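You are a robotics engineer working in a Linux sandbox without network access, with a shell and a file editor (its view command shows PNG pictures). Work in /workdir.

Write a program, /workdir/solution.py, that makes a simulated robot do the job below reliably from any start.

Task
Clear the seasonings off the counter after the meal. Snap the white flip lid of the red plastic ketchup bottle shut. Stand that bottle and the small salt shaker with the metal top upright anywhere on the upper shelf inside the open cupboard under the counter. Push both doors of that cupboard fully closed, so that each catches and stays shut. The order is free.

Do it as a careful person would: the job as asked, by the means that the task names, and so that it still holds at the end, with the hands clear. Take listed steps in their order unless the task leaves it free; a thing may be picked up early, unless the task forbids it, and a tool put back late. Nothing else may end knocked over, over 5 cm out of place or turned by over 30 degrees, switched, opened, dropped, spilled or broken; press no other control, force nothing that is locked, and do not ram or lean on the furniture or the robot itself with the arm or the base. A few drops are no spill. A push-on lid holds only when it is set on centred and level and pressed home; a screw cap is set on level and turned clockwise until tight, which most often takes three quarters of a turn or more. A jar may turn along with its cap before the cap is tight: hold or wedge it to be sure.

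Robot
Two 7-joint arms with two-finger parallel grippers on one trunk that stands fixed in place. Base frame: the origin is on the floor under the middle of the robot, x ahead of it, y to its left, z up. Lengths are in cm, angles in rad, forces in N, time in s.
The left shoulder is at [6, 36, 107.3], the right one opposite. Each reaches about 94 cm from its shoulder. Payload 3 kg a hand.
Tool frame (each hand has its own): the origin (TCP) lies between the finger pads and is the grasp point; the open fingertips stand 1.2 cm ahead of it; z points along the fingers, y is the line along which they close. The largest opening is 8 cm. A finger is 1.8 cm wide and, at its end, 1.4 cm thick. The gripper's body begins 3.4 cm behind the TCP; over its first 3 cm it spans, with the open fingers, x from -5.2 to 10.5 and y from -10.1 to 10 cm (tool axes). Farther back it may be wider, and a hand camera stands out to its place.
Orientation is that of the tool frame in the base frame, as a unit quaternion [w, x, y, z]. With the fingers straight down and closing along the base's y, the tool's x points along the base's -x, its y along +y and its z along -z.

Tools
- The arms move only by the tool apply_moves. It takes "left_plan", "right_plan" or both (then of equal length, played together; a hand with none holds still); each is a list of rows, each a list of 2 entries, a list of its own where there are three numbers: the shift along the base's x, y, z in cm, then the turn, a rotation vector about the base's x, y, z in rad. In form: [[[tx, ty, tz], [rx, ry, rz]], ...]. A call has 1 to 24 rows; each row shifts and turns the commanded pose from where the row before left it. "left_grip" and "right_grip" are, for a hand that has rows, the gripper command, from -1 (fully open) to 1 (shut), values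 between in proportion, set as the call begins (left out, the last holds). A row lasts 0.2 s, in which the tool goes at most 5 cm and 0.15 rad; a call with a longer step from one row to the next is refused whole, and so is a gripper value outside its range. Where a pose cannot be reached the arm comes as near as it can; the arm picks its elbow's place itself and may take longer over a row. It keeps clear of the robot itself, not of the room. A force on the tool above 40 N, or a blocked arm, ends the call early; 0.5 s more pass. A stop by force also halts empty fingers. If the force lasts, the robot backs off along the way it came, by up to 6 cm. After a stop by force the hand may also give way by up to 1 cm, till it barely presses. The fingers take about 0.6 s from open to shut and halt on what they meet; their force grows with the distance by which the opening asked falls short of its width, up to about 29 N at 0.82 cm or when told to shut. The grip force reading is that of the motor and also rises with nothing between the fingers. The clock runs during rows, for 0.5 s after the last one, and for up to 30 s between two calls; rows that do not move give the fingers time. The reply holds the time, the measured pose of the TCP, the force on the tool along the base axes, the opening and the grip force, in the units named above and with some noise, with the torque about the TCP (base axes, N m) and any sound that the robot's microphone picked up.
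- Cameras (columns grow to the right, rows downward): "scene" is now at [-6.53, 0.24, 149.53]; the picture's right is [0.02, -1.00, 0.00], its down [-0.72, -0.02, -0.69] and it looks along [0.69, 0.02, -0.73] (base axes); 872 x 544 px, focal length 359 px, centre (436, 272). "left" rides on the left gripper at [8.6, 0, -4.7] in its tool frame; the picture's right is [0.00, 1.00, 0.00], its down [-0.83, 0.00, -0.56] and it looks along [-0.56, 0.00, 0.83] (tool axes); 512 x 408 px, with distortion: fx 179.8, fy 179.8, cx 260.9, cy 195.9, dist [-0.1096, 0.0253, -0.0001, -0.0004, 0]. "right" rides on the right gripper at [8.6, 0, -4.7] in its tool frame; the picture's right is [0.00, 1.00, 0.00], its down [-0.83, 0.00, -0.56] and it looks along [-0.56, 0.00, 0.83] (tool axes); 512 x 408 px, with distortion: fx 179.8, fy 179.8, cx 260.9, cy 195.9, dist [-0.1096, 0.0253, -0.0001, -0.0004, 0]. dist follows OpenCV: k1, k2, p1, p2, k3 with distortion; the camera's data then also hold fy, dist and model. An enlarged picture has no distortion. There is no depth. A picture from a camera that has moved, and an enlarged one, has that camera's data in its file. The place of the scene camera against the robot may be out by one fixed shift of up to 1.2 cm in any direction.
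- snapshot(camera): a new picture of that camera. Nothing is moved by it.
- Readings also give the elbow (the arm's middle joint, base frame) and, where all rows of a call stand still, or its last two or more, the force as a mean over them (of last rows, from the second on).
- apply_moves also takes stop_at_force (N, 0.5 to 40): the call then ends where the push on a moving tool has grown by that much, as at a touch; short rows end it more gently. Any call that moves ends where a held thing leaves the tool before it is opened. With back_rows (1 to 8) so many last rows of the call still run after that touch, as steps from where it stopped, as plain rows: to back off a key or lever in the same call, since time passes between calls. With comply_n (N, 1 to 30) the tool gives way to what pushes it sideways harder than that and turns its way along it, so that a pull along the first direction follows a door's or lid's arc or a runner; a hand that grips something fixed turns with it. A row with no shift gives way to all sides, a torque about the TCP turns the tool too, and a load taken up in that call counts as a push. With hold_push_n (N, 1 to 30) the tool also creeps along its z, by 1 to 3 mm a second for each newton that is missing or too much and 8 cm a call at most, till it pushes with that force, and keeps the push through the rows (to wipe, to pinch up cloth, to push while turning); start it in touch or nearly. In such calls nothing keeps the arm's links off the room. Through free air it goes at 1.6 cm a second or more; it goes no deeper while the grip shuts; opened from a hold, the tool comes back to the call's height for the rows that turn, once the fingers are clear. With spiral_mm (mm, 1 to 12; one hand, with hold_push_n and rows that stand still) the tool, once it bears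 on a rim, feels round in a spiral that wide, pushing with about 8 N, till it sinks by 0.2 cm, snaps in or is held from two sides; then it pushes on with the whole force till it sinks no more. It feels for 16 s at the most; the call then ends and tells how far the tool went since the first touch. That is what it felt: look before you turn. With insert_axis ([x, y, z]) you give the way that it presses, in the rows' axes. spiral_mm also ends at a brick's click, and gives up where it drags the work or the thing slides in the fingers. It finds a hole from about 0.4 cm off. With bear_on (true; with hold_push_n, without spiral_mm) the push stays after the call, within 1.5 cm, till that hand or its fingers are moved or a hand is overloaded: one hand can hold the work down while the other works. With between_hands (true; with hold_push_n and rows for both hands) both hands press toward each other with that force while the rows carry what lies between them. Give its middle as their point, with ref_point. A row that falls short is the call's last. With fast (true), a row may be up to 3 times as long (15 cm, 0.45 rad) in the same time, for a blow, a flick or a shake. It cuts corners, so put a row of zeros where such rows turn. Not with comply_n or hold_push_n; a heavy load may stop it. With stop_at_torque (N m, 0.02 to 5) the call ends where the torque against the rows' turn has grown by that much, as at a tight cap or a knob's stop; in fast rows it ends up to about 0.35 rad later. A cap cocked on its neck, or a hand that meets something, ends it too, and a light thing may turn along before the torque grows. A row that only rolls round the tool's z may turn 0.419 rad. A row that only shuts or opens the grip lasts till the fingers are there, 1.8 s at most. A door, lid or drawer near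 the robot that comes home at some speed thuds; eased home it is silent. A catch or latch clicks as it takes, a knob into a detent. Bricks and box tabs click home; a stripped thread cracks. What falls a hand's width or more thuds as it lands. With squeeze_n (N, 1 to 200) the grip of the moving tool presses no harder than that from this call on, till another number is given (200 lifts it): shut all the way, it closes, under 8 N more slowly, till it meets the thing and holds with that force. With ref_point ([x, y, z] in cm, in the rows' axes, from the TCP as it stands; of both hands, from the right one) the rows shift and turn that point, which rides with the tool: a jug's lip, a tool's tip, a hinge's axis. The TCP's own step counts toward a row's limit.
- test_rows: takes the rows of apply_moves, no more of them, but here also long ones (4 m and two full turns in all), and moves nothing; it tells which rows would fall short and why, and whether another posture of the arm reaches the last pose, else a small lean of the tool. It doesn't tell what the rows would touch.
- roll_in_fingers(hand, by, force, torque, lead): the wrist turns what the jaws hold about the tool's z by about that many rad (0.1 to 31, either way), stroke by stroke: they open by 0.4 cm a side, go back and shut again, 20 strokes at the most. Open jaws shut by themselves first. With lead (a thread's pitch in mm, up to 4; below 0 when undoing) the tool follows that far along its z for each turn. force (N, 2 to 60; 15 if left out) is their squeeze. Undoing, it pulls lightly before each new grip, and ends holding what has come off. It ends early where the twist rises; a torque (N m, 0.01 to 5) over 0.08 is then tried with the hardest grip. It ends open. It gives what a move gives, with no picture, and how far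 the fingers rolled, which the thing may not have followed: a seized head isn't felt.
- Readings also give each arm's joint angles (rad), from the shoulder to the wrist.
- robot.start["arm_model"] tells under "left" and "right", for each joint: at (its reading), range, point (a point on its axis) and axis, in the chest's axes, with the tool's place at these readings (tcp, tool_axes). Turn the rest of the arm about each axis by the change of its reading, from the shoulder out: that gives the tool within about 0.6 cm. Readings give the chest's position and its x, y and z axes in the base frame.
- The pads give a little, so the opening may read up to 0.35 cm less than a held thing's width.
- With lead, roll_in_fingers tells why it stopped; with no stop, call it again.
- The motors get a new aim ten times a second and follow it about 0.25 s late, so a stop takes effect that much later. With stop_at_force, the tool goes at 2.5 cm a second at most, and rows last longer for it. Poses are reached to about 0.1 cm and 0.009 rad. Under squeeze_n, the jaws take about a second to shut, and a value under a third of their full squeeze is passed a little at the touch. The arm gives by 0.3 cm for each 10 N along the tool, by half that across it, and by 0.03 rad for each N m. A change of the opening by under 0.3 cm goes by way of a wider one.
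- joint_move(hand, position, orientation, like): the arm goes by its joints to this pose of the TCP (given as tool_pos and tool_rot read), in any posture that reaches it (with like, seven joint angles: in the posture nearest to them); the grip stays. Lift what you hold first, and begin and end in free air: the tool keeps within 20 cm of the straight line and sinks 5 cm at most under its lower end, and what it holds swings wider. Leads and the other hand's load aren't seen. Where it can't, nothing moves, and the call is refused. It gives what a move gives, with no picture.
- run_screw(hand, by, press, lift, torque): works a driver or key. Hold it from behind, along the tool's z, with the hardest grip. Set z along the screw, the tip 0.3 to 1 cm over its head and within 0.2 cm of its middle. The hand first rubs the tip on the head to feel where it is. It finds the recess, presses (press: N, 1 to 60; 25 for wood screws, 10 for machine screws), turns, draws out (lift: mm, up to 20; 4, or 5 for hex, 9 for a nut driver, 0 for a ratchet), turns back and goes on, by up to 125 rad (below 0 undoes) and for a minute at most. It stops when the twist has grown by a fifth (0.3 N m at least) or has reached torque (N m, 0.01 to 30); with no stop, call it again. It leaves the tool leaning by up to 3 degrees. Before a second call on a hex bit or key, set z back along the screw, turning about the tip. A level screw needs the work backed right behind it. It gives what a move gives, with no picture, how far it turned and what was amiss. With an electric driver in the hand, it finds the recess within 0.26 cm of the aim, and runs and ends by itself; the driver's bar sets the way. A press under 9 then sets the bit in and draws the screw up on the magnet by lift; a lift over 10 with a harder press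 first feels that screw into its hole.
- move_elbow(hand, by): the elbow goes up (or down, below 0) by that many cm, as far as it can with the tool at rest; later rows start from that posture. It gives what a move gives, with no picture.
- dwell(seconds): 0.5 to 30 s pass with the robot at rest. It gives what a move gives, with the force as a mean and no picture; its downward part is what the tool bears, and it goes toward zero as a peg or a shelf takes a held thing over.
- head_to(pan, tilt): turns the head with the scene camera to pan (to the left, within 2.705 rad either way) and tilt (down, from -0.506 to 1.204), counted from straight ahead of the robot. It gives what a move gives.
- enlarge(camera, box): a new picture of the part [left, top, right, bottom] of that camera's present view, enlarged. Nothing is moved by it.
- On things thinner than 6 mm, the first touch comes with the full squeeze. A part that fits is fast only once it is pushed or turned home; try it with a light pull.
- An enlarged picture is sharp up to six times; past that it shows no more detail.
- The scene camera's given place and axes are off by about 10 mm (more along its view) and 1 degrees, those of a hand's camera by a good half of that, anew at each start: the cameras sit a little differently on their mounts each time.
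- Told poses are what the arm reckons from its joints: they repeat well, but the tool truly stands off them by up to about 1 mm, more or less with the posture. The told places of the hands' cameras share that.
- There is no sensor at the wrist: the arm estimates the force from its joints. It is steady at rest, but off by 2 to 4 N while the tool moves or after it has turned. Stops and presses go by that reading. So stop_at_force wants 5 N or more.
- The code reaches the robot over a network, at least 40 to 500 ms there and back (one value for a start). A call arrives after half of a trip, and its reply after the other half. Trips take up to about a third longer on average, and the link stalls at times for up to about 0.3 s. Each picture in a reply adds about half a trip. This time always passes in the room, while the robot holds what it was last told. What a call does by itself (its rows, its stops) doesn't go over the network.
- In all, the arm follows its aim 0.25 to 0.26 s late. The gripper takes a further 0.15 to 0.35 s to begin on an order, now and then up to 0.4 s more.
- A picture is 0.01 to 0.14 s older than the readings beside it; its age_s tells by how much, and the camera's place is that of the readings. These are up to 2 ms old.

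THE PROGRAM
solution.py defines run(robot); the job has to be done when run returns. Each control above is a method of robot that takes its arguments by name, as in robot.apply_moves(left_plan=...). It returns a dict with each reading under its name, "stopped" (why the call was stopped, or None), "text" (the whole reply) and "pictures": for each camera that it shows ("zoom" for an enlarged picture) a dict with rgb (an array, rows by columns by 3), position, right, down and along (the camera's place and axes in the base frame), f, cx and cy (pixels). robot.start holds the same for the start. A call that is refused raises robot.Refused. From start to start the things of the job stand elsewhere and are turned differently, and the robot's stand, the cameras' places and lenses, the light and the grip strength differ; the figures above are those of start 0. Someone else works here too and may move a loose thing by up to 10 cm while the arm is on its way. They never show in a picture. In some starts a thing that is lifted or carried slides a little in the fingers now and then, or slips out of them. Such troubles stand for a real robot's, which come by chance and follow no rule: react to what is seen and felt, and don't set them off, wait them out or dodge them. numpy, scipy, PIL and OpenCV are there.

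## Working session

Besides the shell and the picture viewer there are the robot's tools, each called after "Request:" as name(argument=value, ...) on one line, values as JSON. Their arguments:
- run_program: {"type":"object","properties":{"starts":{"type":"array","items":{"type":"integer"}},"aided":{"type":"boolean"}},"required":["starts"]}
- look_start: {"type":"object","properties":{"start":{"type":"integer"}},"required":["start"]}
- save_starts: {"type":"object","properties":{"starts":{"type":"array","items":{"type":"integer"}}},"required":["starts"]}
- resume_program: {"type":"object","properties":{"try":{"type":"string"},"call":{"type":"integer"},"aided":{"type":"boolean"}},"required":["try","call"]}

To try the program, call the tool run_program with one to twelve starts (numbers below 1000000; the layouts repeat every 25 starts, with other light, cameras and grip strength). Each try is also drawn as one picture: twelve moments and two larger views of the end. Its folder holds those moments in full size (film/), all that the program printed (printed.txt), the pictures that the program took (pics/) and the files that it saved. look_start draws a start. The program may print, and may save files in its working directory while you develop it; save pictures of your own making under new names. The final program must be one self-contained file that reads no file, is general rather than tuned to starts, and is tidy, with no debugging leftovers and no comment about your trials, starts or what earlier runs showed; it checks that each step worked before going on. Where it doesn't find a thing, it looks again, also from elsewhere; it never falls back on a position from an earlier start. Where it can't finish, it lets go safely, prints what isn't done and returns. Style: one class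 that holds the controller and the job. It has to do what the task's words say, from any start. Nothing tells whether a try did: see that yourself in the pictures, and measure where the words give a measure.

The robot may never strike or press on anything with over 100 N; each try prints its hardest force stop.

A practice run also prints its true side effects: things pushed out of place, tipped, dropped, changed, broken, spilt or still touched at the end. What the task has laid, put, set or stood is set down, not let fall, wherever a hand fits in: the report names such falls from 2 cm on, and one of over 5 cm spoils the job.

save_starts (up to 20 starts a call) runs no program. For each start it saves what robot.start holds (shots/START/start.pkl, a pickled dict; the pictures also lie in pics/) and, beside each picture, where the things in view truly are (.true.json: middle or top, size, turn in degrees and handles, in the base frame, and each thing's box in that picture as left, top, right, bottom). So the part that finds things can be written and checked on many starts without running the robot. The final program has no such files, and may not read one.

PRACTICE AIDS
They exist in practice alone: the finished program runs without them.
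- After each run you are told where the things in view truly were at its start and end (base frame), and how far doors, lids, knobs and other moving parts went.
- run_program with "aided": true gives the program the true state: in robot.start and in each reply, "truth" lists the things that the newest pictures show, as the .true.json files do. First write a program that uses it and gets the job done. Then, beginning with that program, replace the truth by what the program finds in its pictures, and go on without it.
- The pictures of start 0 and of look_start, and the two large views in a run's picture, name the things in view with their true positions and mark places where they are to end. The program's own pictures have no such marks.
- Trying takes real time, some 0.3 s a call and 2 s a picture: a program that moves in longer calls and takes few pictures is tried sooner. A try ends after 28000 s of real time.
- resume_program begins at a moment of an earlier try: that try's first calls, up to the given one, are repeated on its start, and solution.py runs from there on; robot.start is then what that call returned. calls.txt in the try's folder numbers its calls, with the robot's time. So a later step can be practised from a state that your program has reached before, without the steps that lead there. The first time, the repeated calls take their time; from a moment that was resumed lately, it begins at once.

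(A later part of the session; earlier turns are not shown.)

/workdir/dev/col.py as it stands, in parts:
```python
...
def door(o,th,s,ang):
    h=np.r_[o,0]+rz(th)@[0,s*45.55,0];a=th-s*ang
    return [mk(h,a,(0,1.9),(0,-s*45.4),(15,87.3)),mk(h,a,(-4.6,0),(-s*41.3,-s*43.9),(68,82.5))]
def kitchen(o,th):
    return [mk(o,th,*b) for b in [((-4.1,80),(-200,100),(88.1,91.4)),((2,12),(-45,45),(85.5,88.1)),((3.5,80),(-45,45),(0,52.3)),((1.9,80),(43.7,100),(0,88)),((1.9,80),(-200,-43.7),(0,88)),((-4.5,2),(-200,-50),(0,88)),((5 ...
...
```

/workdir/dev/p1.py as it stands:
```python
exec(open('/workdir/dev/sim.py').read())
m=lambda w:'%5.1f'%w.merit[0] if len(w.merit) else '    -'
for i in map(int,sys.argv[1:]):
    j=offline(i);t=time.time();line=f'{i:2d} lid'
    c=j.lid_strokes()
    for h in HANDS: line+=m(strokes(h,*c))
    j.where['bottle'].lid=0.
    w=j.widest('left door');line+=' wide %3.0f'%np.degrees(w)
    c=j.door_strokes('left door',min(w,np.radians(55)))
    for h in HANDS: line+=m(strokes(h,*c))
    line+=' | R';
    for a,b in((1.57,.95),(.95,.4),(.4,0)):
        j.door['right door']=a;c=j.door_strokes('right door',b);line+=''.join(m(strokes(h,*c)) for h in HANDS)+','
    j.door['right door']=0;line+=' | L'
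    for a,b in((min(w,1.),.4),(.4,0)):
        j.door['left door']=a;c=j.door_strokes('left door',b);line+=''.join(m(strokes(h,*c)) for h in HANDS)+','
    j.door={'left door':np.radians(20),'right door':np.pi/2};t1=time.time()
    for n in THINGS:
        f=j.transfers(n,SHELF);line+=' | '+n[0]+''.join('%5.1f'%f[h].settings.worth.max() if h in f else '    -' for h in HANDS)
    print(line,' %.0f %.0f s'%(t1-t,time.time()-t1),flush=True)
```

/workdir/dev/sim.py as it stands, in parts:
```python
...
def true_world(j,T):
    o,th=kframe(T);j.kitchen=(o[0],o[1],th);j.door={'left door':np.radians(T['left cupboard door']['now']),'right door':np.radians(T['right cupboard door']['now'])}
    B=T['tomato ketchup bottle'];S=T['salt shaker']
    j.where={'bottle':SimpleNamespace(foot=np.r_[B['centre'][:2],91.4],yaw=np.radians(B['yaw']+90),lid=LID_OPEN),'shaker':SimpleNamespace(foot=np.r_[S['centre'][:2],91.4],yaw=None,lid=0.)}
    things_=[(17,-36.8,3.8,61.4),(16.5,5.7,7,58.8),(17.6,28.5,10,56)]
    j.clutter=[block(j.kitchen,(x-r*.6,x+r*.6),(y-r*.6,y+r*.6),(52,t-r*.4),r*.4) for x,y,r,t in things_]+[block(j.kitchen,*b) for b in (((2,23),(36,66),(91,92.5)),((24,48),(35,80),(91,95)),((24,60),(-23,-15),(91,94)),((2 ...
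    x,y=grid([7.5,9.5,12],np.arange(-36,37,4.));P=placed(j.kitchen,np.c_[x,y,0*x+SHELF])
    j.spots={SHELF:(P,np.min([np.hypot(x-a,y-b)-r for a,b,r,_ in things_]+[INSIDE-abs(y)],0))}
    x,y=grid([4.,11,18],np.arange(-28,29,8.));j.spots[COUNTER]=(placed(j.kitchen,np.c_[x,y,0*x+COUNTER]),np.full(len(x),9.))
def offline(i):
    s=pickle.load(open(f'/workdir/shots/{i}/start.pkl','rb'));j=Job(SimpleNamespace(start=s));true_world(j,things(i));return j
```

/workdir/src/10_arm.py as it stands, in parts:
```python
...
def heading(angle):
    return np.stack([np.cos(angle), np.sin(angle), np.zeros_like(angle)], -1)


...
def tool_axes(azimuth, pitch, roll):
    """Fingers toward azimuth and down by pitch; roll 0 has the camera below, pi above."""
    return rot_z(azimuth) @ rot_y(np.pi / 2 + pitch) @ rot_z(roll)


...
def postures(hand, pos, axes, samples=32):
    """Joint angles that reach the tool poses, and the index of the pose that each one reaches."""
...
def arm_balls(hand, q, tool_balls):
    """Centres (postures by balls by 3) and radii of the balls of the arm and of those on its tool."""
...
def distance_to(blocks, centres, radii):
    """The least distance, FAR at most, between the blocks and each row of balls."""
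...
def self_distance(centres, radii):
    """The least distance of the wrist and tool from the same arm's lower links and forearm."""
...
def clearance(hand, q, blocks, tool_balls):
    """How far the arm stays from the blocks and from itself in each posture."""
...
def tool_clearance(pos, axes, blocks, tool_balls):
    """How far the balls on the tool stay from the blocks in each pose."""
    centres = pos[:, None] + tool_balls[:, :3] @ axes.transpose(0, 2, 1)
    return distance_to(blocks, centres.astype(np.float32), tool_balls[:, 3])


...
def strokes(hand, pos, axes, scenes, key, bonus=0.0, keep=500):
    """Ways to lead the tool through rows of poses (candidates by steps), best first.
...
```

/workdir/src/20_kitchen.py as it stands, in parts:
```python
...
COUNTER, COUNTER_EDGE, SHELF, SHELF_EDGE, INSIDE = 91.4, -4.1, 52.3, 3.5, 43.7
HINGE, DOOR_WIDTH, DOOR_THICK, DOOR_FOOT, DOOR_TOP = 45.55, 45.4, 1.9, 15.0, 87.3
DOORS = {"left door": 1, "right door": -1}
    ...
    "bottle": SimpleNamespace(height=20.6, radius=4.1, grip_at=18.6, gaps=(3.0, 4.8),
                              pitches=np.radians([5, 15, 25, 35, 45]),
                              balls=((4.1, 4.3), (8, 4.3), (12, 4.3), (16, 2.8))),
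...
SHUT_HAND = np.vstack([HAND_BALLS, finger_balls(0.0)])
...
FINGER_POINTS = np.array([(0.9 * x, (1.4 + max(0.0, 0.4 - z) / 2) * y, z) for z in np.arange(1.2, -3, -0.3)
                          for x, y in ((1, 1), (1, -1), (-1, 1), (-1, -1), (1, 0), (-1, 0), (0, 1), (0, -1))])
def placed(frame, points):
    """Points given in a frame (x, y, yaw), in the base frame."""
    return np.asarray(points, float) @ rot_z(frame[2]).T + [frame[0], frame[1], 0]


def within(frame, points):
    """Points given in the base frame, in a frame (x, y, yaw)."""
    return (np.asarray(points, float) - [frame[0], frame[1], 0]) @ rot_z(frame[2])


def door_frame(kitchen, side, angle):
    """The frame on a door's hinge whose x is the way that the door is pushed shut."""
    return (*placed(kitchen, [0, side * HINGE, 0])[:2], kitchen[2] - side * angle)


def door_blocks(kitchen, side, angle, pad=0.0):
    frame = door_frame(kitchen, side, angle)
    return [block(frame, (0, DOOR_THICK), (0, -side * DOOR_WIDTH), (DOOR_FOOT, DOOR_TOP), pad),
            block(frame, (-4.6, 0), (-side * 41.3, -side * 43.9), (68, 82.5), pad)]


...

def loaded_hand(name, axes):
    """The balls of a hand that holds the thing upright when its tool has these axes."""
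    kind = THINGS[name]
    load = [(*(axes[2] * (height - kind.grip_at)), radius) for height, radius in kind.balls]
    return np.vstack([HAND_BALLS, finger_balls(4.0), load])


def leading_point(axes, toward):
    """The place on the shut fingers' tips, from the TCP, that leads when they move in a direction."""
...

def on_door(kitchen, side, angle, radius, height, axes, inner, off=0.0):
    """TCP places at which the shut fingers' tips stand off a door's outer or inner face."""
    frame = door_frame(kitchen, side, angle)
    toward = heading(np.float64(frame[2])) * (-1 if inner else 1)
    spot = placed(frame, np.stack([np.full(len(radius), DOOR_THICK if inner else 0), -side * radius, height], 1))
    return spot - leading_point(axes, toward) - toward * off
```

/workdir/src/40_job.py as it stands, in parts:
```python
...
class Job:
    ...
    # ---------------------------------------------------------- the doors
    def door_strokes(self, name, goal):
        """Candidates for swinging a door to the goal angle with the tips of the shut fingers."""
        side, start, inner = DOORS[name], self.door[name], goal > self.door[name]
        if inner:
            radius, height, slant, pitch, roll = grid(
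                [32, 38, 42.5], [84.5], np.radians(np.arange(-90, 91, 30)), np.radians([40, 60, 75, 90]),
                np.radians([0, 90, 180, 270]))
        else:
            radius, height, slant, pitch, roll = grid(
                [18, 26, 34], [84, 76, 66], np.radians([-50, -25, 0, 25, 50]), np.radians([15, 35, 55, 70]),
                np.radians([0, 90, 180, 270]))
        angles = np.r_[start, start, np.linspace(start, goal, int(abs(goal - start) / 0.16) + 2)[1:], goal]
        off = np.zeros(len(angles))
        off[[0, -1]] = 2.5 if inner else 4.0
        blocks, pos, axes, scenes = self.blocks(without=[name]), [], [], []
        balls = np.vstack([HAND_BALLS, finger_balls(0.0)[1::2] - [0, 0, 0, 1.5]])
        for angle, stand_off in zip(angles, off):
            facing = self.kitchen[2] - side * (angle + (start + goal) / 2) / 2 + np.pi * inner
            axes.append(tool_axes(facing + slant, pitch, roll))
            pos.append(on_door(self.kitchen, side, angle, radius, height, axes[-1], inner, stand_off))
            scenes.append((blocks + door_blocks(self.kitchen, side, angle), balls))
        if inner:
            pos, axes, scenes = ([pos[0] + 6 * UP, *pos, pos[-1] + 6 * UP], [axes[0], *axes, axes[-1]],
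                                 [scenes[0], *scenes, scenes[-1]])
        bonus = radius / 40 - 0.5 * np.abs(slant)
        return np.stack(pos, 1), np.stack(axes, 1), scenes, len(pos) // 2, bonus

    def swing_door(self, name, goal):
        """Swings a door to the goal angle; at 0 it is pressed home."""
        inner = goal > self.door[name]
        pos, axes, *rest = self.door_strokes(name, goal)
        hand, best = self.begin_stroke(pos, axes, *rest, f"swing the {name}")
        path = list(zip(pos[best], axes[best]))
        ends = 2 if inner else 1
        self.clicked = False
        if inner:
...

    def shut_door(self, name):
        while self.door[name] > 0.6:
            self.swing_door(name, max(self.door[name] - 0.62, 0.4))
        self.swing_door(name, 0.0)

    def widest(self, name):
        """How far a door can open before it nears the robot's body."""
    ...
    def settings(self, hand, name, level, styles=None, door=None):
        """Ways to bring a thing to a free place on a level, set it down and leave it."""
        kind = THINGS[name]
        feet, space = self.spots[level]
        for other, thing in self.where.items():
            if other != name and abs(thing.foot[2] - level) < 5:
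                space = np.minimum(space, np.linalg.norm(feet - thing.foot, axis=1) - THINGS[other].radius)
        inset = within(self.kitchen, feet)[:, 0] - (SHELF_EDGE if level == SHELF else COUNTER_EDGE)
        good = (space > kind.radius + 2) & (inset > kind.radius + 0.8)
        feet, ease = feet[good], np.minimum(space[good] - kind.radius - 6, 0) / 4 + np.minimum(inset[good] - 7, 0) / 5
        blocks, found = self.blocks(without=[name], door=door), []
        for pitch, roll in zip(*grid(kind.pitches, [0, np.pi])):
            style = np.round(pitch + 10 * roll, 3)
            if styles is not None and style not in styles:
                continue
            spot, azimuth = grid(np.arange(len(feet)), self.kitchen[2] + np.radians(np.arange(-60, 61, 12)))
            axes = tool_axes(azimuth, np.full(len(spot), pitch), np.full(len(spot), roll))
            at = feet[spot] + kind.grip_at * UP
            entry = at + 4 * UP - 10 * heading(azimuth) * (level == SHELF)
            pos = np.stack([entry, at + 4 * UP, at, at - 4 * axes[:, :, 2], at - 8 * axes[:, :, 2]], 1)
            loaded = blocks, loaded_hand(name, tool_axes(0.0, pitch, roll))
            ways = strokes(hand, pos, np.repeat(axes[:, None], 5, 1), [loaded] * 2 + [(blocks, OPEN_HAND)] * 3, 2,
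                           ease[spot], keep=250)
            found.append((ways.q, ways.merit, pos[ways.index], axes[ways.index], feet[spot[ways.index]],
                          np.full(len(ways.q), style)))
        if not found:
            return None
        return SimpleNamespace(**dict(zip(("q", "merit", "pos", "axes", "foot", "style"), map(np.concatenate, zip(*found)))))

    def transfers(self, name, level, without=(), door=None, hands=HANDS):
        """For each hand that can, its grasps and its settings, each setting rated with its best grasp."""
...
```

```bash
cd /workdir; python3 - <<'EOF'
s=open('src/20_kitchen.py').read()
s=s[:s.index("def on_door(")]+'''def on_door(kitchen, side, angle, radius, height, axes, inner, off=0.0):
    """TCP places at which the shut fingers stand off a door's outer or inner face."""
    frame = door_frame(kitchen, side, angle)
    sign = -1 if inner else 1
    toward = sign * heading(np.float64(frame[2]))
    spot = placed(frame, np.stack([np.full(len(radius), DOOR_THICK * inner), -side * radius, height], 1))
    tcp = spot - leading_point(axes, toward)
    x, y, z = np.moveaxis(within(frame, tcp[:, None] + FINGER_POINTS @ axes.transpose(0, 2, 1)), 2, 0)
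    beyond = np.maximum(np.maximum(-side * y - DOOR_WIDTH, z - DOOR_TOP), 0)
    return tcp - np.outer((sign * (x - DOOR_THICK * inner) - 3 * beyond).max(1) + off, toward)
'''
s=s.replace("np.radians([5, 15, 25, 35, 45])","np.radians([-4, 3, 10, 17, 25, 35])")
open('src/20_kitchen.py','w').write(s)
s=open('src/40_job.py').read()
a=s.index("    def door_strokes(");b=s.index("    def shut_door(")
s=s[:a]+'''    def door_strokes(self, name, goal, count=5000):
        """Candidates for swinging a door to the goal angle with the shut fingers, and its angle at each step."""
        side, start, inner = DOORS[name], self.door[name], goal > self.door[name]
        radius, height, slant, pitch, follows = self.rng.uniform(
            [32 if inner else 16, 60, -1.9 if inner else -1.3, 0, 0], [43.5, 92, 1.9 if inner else 1.3, 1.7, 1],
            (count, 5)).T
        height, roll = np.minimum(height, DOOR_TOP - 1.8), self.rng.integers(4, size=count) * np.pi / 2
        if goal == 0:
            slant, pitch = 0.8 * slant, 0.7 * pitch
        angles = np.r_[start, start, np.linspace(start, goal, int(abs(goal - start) / 0.16) + 2), goal, goal]
        off, back = np.zeros((2, len(angles)))
        off[[0, 1, -2, -1]], back[[0, -1]] = 1.5 if inner else 2.5, 5
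        blocks, pos, axes, scenes = self.blocks(without=[name]), [], [], []
        for step, angle in enumerate(angles):
            facing = self.kitchen[2] - side * (follows * angle + (1 - follows) * (start + goal) / 2) + np.pi * inner
            axes.append(tool_axes(facing + slant, pitch, roll))
            pos.append(on_door(self.kitchen, side, angle, radius, height, axes[-1], inner, off[step])
                       - back[step] * axes[-1][:, :, 2])
            leaf, handle = door_blocks(self.kitchen, side, angle)
            if off[step]:
                scenes.append((blocks + [leaf, handle], SHUT_HAND))
            else:
                leaf[7] = -1.5
                scenes.append((blocks + [leaf, handle], HAND_BALLS))
        bonus = np.minimum(radius, 34) / 30 - 0.6 * np.abs(slant) * np.cos(pitch) - np.maximum(radius - 39, 0) / 5
        return np.stack(pos, 1), np.stack(axes, 1), scenes, len(pos) // 2, bonus, angles

'''+s[s.index("    def swing_door("):]
s=s.replace("entry = at + 4 * UP - 10 * heading(azimuth) * (level == SHELF)","entry = at + 3.5 * UP - 10 * heading(azimuth) * (level == SHELF)")
s=s.replace("pos = np.stack([entry, at + 4 * UP, at,","pos = np.stack([entry, at + 2.5 * UP, at,")
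s=s.replace("loaded = blocks, loaded_hand(name, tool_axes(0.0, pitch, roll))","loaded = blocks, loaded_hand(name, tool_axes(0.0, pitch, roll), 2.0)")
open('src/40_job.py','w').write(s)
s=open('src/20_kitchen.py').read()
s=s.replace('''def loaded_hand(name, axes):
    """The balls of a hand that holds the thing upright when its tool has these axes."""''','''def loaded_hand(name, axes, raised=0.0):
    """The balls of a hand that holds the thing upright with these tool axes; its lowest ball may be raised."""''')
s=s.replace("load = [(*(axes[2] * (height - kind.grip_at)), radius) for height, radius in kind.balls]","load = [(*(axes[2] * (max(height, radius + raised) - kind.grip_at)), radius) for height, radius in kind.balls]")
open('src/20_kitchen.py','w').write(s)
EOF
sed -i 's/strokes(h,\*c)/strokes(h,*c[:5])/g' dev/p1.py
export OMP_NUM_THREADS=1 OPENBLAS_NUM_THREADS=1; (python3 dev/p1.py $(seq 0 12) > /tmp/a.txt 2>&1 &  python3 dev/p1.py $(seq 13 24) > /tmp/b.txt 2>&1; wait); cat /tmp/a.txt /tmp/b.txt
```

```text
 0 lid  2.7  3.8 wide  90  1.6  1.5 | R  3.8  3.8,  4.0  3.9,  3.8  3.5, | L  3.9  2.0,  3.7  1.5, | b  3.8  4.2 | s  3.3    -  4 1 s
 1 lid  4.0    - wide  50  1.5  1.6 | R    -  3.9,  2.6  4.0,  1.9  3.8, | L  3.3  4.0,  2.9  2.7, | b    -    - | s    -    -  4 0 s
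 2 lid  3.2  4.0 wide  66  1.5  1.2 | R    -  3.9,  3.6  3.8,  2.1  3.6, | L  3.4  4.0,  3.6  3.6, | b    -  4.6 | s    -  3.9  4 1 s
 3 lid    -    - wide  90  2.2  1.5 | R  3.9  3.8,  4.0  3.8,  3.8  3.7, | L  3.8  1.2,  3.7    -, | b  4.6    - | s    -    -  4 0 s
 4 lid  4.0    - wide  59  1.5  1.5 | R    -  3.9,  3.3  4.0,  2.0  3.7, | L  2.7  4.0,  3.7  3.5, | b    -    - | s    -    -  4 0 s
 5 lid  4.0  4.0 wide  66  1.5  1.2 | R    -  3.9,  3.6  3.8,  2.1  3.6, | L  3.4  4.0,  3.6  3.6, | b    -  4.6 | s    -  3.9  4 1 s
 6 lid  3.5  3.8 wide  90  1.6  1.5 | R  3.7  3.8,  4.0  3.7,  3.7  3.5, | L  3.8  3.6,  3.7  2.1, | b  3.9  4.5 | s  3.5    -  4 1 s
 7 lid    -  2.7 wide  90    -  1.5 | R    -  3.7,    -  3.5,    -  3.6, | L  2.5  3.9,    -  3.7, | b    -  4.6 | s    -  4.0  3 1 s
 8 lid  3.5  1.9 wide  90  0.8  1.1 | R    -  3.9,  1.2  3.8,    -  3.8, | L  3.9  4.0,  3.6  3.8, | b    -  4.4 | s    -  4.1  4 1 s
 9 lid  4.0    - wide  42  2.6    - | R  3.9  4.0,  4.0  3.8,  3.9    -, | L  3.7    -,  3.6    -, | b  4.4    - | s  4.4    -  3 1 s
10 lid  4.0  4.0 wide  90  2.2  1.5 | R  3.9  3.8,  4.0  3.8,  3.8  3.7, | L  3.8  1.2,  3.7    -, | b  4.4  4.4 | s  4.0  2.3  4 1 s
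11 lid  4.0    - wide  59  1.5  1.5 | R    -  3.9,    -  4.0,    -  3.7, | L  3.4  4.0,  3.6  3.5, | b    -    - | s    -    -  4 1 s
12 lid  4.0    - wide  90  2.5  1.1 | R  4.0  3.8,  4.0  4.0,  3.8  3.6, | L  3.9    -,  3.8    -, | b  4.6    - | s  4.4    -  4 1 s
13 lid  4.0    - wide  90  1.6  1.5 | R  3.8  3.8,  4.0  3.9,  3.8  3.5, | L  3.9  2.0,  3.7  1.5, | b  3.8    - | s  3.3    -  4 0 s
14 lid  4.0    - wide  50  1.5  1.6 | R    -  3.9,  2.6  4.0,  1.9  3.8, | L  3.3  4.0,  2.9  2.7, | b    -    - | s    -    -  4 0 s
15 lid  4.0    - wide  66  1.5  1.2 | R    -  3.9,  3.6  3.8,  2.1  3.6, | L  3.4  4.0,  3.6  3.6, | b    -    - | s    -  3.9  4 1 s
16 lid  4.0    - wide  34  2.7    - | R  3.7    -,  4.0    -,  3.8    -, | L  1.9  1.0,    -    -, | b  4.7    - | s  4.5    -  2 1 s
17 lid  4.0    - wide  50  1.5  1.5 | R    -  3.9,  3.7  4.0,  2.7  3.7, | L  2.7  4.0,  2.9  2.8, | b  0.7    - | s    -    -  4 0 s
18 lid  4.0    - wide  33  2.7    - | R  3.9  4.0,  3.9  3.9,  3.8    -, | L  3.7  1.2,  3.6    -, | b  4.4    - | s  4.3    -  4 1 s
19 lid  4.0  4.0 wide  59  1.4  1.4 | R    -  3.8,    -  4.0,    -  3.7, | L  3.9  3.9,  3.6  3.2, | b    -  4.2 | s    -    -  4 0 s
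20 lid    -  3.2 wide  90    -  0.7 | R    -  4.0,    -  3.8,    -  3.8, | L  3.9  4.0,  3.6  3.8, | b    -  4.2 | s    -  3.7  4 1 s
21 lid  4.0  3.2 wide  90  2.5  1.2 | R  4.0  3.8,  4.0  4.0,  3.8  3.6, | L  3.9    -,  3.8    -, | b  4.6  3.1 | s  4.4  0.8  4 1 s
22 lid  4.0    - wide  42  2.6    - | R  3.9  4.0,  4.0  3.8,  3.9    -, | L  3.7    -,  3.6    -, | b  4.7    - | s  4.3    -  3 1 s
23 lid  4.0  4.0 wide  52  1.6  1.1 | R    -  3.8,  3.1  3.8,  2.1  3.7, | L  3.3  4.0,  3.6  3.5, | b    -  4.6 | s    -  3.1  4 1 s
24 lid  4.0  3.3 wide  90  1.4  1.5 | R    -  3.9,  3.6  3.9,  1.6  3.5, | L  3.9  4.0,  3.5  3.5, | b    -  4.2 | s    -  3.6  4 1 s
```

```bash
cd /workdir; cat > dev/p2.py <<'EOF'
exec(open('/workdir/dev/sim.py').read())
def why(j,h,q,B,balls):
    c,r=arm_balls(h,q,balls);D=np.array([[distance_to([b],c[:,k:k+1],r[k:k+1])[0] for k in range(5,len(r))] for b in B]);b,k=np.unravel_index(D.argmin(),D.shape)
    return f'{D.min():.1f}(blk{b},ball{k+5}) self {self_distance(c,r)[0]:.1f}'
j=offline(16);j.door={'left door':.35,'right door':0};h='left';rng=np.random.default_rng(0)
radius,height,slant,pitch=rng.uniform([10,30,-1.5,-.5],[44,86,1.5,1.5],(30000,4)).T;roll=rng.uniform(0,6.28,30000)
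B=j.blocks(without=['left door']);pos=[];sc=[];R=tool_axes(j.kitchen[2]+slant,pitch,roll)
for a in (.4,.27,.13,0):
    pos.append(on_door(j.kitchen,1,a,radius,height,R,False));l,hd=door_blocks(j.kitchen,1,a);l[7]=-1.5;sc.append((B+[l,hd],HAND_BALLS))
w=strokes(h,np.stack(pos,1),np.repeat(R[:,None],4,1),sc,2,keep=3000);print(len(w.q))
for k in range(0,min(len(w.q),60),5):
    i=w.index[k];print('%.1f %.1f'%(w.merit[k],w.room[k]),np.array([radius[i],height[i],*np.degrees([slant[i],pitch[i],roll[i]])]).round(),w.q[k,-1])
for i in (1,4,11,14,15,17,19):
    j=offline(i);j.where['bottle'].lid=0;w=j.widest('left door');line=str(i)
    for a in sorted({np.radians(40),min(w,np.radians(50)),w}):
        line+=' || %.0f'%np.degrees(a)
        for n in THINGS:
            f=j.transfers(n,SHELF,door={'left door':a},without=[m for m in THINGS if m!=n]);line+=' '+n[0]+''.join('%5.1f'%f[h].settings.worth.max() if h in f else '    -' for h in HANDS)
    print(line)
EOF
python3 dev/p2.py
```

```text
87
2.3 3.0 [42. 48.  5. 14. 38.] [-0.21  1.55 -0.21  1.82 -1.81  1.16 -3.53]
1.6 2.1 [ 41.  60.  13. -15. 133.] [-0.04  1.52 -0.24  1.88 -1.39  1.55  1.04]
1.5 2.2 [ 15.  76. -28.  24. 352.] [-1.21  0.65 -0.63  2.88  2.42  1.6  -2.9 ]
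1.3 1.8 [ 40.  50.   5.   9. 236.] [-0.29  1.54 -0.15  1.87 -1.87  1.33 -0.68]
1.2 1.8 [ 16.  78. -22.  23. 335.] [-0.33 -1.04 -2.17  2.79  2.26  0.5  -3.53]
1.1 1.6 [ 10.  71. -33.  34. 312.] [ 2.68  1.44  0.83  2.79  0.2  -0.33 -1.48]
1.0 1.4 [ 38.  56.  10.  34. 176.] [ 0.24  1.49 -0.64  2.11 -2.01  0.32  0.81]
0.9 1.0 [ 42.  57.  18.  17. 323.] [-0.87  1.26  0.25  2.08 -2.03  1.58 -2.42]
0.9 1.5 [ 43.  45. -10.  30. 177.] [-0.21  1.57 -0.29  1.82 -2.23  0.91  0.48]
0.8 1.4 [ 12.  78. -30.   6. 347.] [ 2.29  1.56  0.83  2.84  0.59  0.12 -2.64]
0.7 1.4 [ 13.  79. -28.  20. 315.] [-1.47  0.48 -0.57  2.89  2.21  1.53 -2.33]
0.7 1.4 [ 13.  79. -28.  20. 315.] [ 2.51  1.49  1.01  2.63  2.24 -0.01 -3.48]
1 || 40 b  1.7    - s  3.6    - || 50 b  3.2    - s  3.7    -
4 || 40 b  1.3    - s  2.5    - || 50 b  3.5    - s  2.9    - || 59 b  3.5    - s  2.9    -
11 || 40 b    -    - s    -    - || 50 b    -    - s  2.4    - || 59 b    -    - s  2.3    -
14 || 40 b  1.7    - s  3.6    - || 50 b  3.2    - s  3.7    -
15 || 40 b    -    - s    -  3.9 || 50 b    -    - s    -  4.0 || 66 b    -    - s    -  4.0
17 || 40 b  3.1    - s  3.9    - || 50 b  3.8    - s  3.8    -
19 || 40 b    -  4.2 s    -    - || 50 b    -  4.2 s    -    - || 59 b    -  4.2 s    -    -
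```

```bash
cd /workdir; cat > dev/p3.py <<'EOF'
exec(open('/workdir/dev/sim.py').read())
def why(j,h,q,B,balls):
    c,r=arm_balls(h,q,balls);D=np.array([[distance_to([b],c[:,k:k+1],r[k:k+1])[0] for k in range(5,len(r))] for b in B]);b,k=np.unravel_index(D.argmin(),D.shape)
    return f'{D.min():.1f}(blk{b},ball{k+5})'
rng=np.random.default_rng(0)
for i,n,h,a in ((11,'bottle','left',59),(11,'bottle','left',45),(11,'bottle','left',2),(11,'bottle','right',20),(19,'shaker','left',59),(19,'shaker','right',20),(15,'bottle','left',66),(15,'bottle','left',2),(19,'shaker','left',2)):
    j=offline(i);kind=THINGS[n];j.door['left door']=np.radians(a);B=j.blocks(without=THINGS);N=20000
    x,y,az,pitch=rng.uniform([3.5+kind.radius+.5,-30,-1.6,-.3],[14,40,1,1.3],(N,4)).T;roll=rng.integers(2,size=N)*np.pi
    sp=np.min([np.hypot(x-a,y-b)-r for a,b,r in [(17,-36.8,3.8),(16.5,5.7,7),(17.6,28.5,10)]],0)-kind.radius
    R=tool_axes(j.kitchen[2]+az,pitch,roll);P=placed(j.kitchen,np.c_[x,y,0*x+SHELF+kind.grip_at+2]);ok=np.flatnonzero((sp>1.2)&(tool_clearance(P,R,B,OPEN_HAND)>0))
    q,k=postures(h,P[ok],R[ok],20);k=ok[k];print(i,n,h,a,len(q))
    if not len(q): continue
    c=clearance(h,q,B,OPEN_HAND)
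    for m in np.argsort(-c)[:60:20]:
        t=k[m];print('   ',why(j,h,q[m],B,OPEN_HAND),np.array([x[t],y[t],sp[t],*np.degrees([az[t],pitch[t],roll[t]])]).round(1),q[m])
EOF
python3 dev/p3.py
```

```text
11 bottle left 59 5566
    6.8(blk14,ball44) [ 8.3 15.2  1.4 26.3 -7.6  0. ] [ 0.6   1.18 -0.09  1.62 -1.37  1.69 -3.5 ]
    2.4(blk4,ball19) [ 11.1  -5.4   1.3  -1.2 -14.3 180. ] [ 0.42  1.53  0.17  0.99 -2.12  1.69 -0.64]
    1.7(blk5,ball44) [  8.7  15.9   1.3  24.6  -2.1 180. ] [ 1.3   1.47 -0.85  1.79 -0.59  1.02 -0.64]
11 bottle left 45 5375
    4.7(blk20,ball18) [  9.3 -10.6   6.7 -23.  -13.4   0. ] [ 0.77  1.51 -0.44  1.08 -1.86  1.21 -3.5 ]
    2.1(blk20,ball18) [  9.4 -11.4   7.4 -36.9 -16.9   0. ] [ 0.9   1.59 -0.68  1.14 -1.93  1.1  -3.21]
    1.0(blk20,ball18) [ 11.   -5.4   1.3 -39.6 -10.8 180. ] [ 1.07  1.55 -0.83  1.46 -1.98  0.94  0.21]
11 bottle left 2 3957
    1.1(blk4,ball25) [  8.4 -10.3   6.9  13.2  27.5   0. ] [ 0.85  1.63 -0.84  0.73 -0.24  1.09  1.93]
    -2.2(blk4,ball25) [ 10.7 -11.    6.6   1.6  35.2   0. ] [ 0.96  1.61 -1.    1.03  0.09  0.69  1.64]
    -3.1(blk20,ball29) [  8.9  -7.5   4.1 -30.5  34.7   0. ] [ 0.77  1.61 -0.63  0.67  2.59 -0.48 -1.5 ]
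11 bottle right 20 41
    0.6(blk5,ball44) [  8.5  -7.1   4.    5.    8.5 180. ] [ 0.62  1.56 -0.09  0.64  2.63  0.56  0.5 ]
    -4.3(blk20,ball23) [  9.   -4.3   1.4 -14.8  46.1   0. ] [ 0.58  1.58  0.07  0.64 -0.52  0.18  0.5 ]
    -6.0(blk20,ball24) [  8.5  15.5   1.6  -7.8  11.3 180. ] [ 1.16  1.58 -0.66  0.7  -2.26  0.35 -0.07]
19 shaker left 59 6683
    3.9(blk4,ball18) [  6.1   1.7   2.   10.3  37.3 180. ] [ 0.81  1.55 -0.31  0.89 -0.71  1.03 -0.93]
    3.0(blk14,ball48) [  6.4  10.1   1.9 -35.8  51.1 180. ] [ 0.9   1.35 -0.26  1.61  1.08 -0.37 -3.21]
    2.6(blk20,ball17) [  6.2  -0.7   3.  -18.5  37.5 180. ] [ 1.12  1.62 -0.81  1.23 -0.33  0.34 -1.21]
19 shaker right 20 3922
    4.4(blk6,ball42) [  6.4  -6.7   6.9  16.3  10.1 180. ] [0.33 1.59 0.   0.93 2.2  0.96 0.5 ]
    1.9(blk20,ball19) [ 7.3 -8.2  7.6  5.8  9.   0. ] [ 0.5   1.62 -0.24  0.91  2.65  0.95 -2.64]
    0.8(blk20,ball25) [  6.6  -3.7   4.6   6.5   2.  180. ] [0.29 1.58 0.15 1.04 2.42 1.03 0.21]
15 bottle left 66 549
    5.3(blk4,ball22) [  8.9  -7.2   3.9 -20.4  -4.8   0. ] [ 0.81  1.5  -0.03  0.87 -2.58  0.96 -3.5 ]
    1.9(blk5,ball44) [  8.2  -4.9   2.3  -2.5  -2.8 180. ] [ 0.73  1.51  0.22  0.9  -2.41  1.19 -0.64]
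    1.4(blk4,ball25) [ 8.2 15.7  1.8 21.6 28.2  0. ] [-1.69 -1.51  2.11  1.67 -0.28  0.16  1.93]
15 bottle left 2 88
    -3.5(blk21,ball28) [  8.2  -8.4   5.3 -35.7  33.6   0. ] [ 0.91  1.58 -0.25  0.82  0.45 -0.21 -0.07]
    -4.8(blk20,ball28) [ 10.5  -5.9   2.  -39.6  36.    0. ] [ 0.7   1.53 -0.13  0.83 -0.4  -0.19  0.5 ]
    -5.2(blk20,ball29) [ 10.7  -6.    2.  -29.   -7.6   0. ] [ 0.9   1.56 -0.31  0.82 -2.61  0.89 -3.21]
19 shaker left 2 505
    -3.5(blk4,ball21) [ 12.2  15.7   1.8 -73.7  61.8 180. ] [-0.01  1.2   0.21  1.45 -2.69 -0.05 -0.93]
    -4.3(blk4,ball22) [ 11.6  16.3   1.5 -19.6  65.8 180. ] [ 0.61  1.35 -0.21  1.17  2.77 -0.43  1.36]
    -4.5(blk4,ball22) [ 13.2  15.7   1.4 -44.5  69.2 180. ] [ 0.26  1.27  0.26  1.36  1.99 -0.38  1.36]
```

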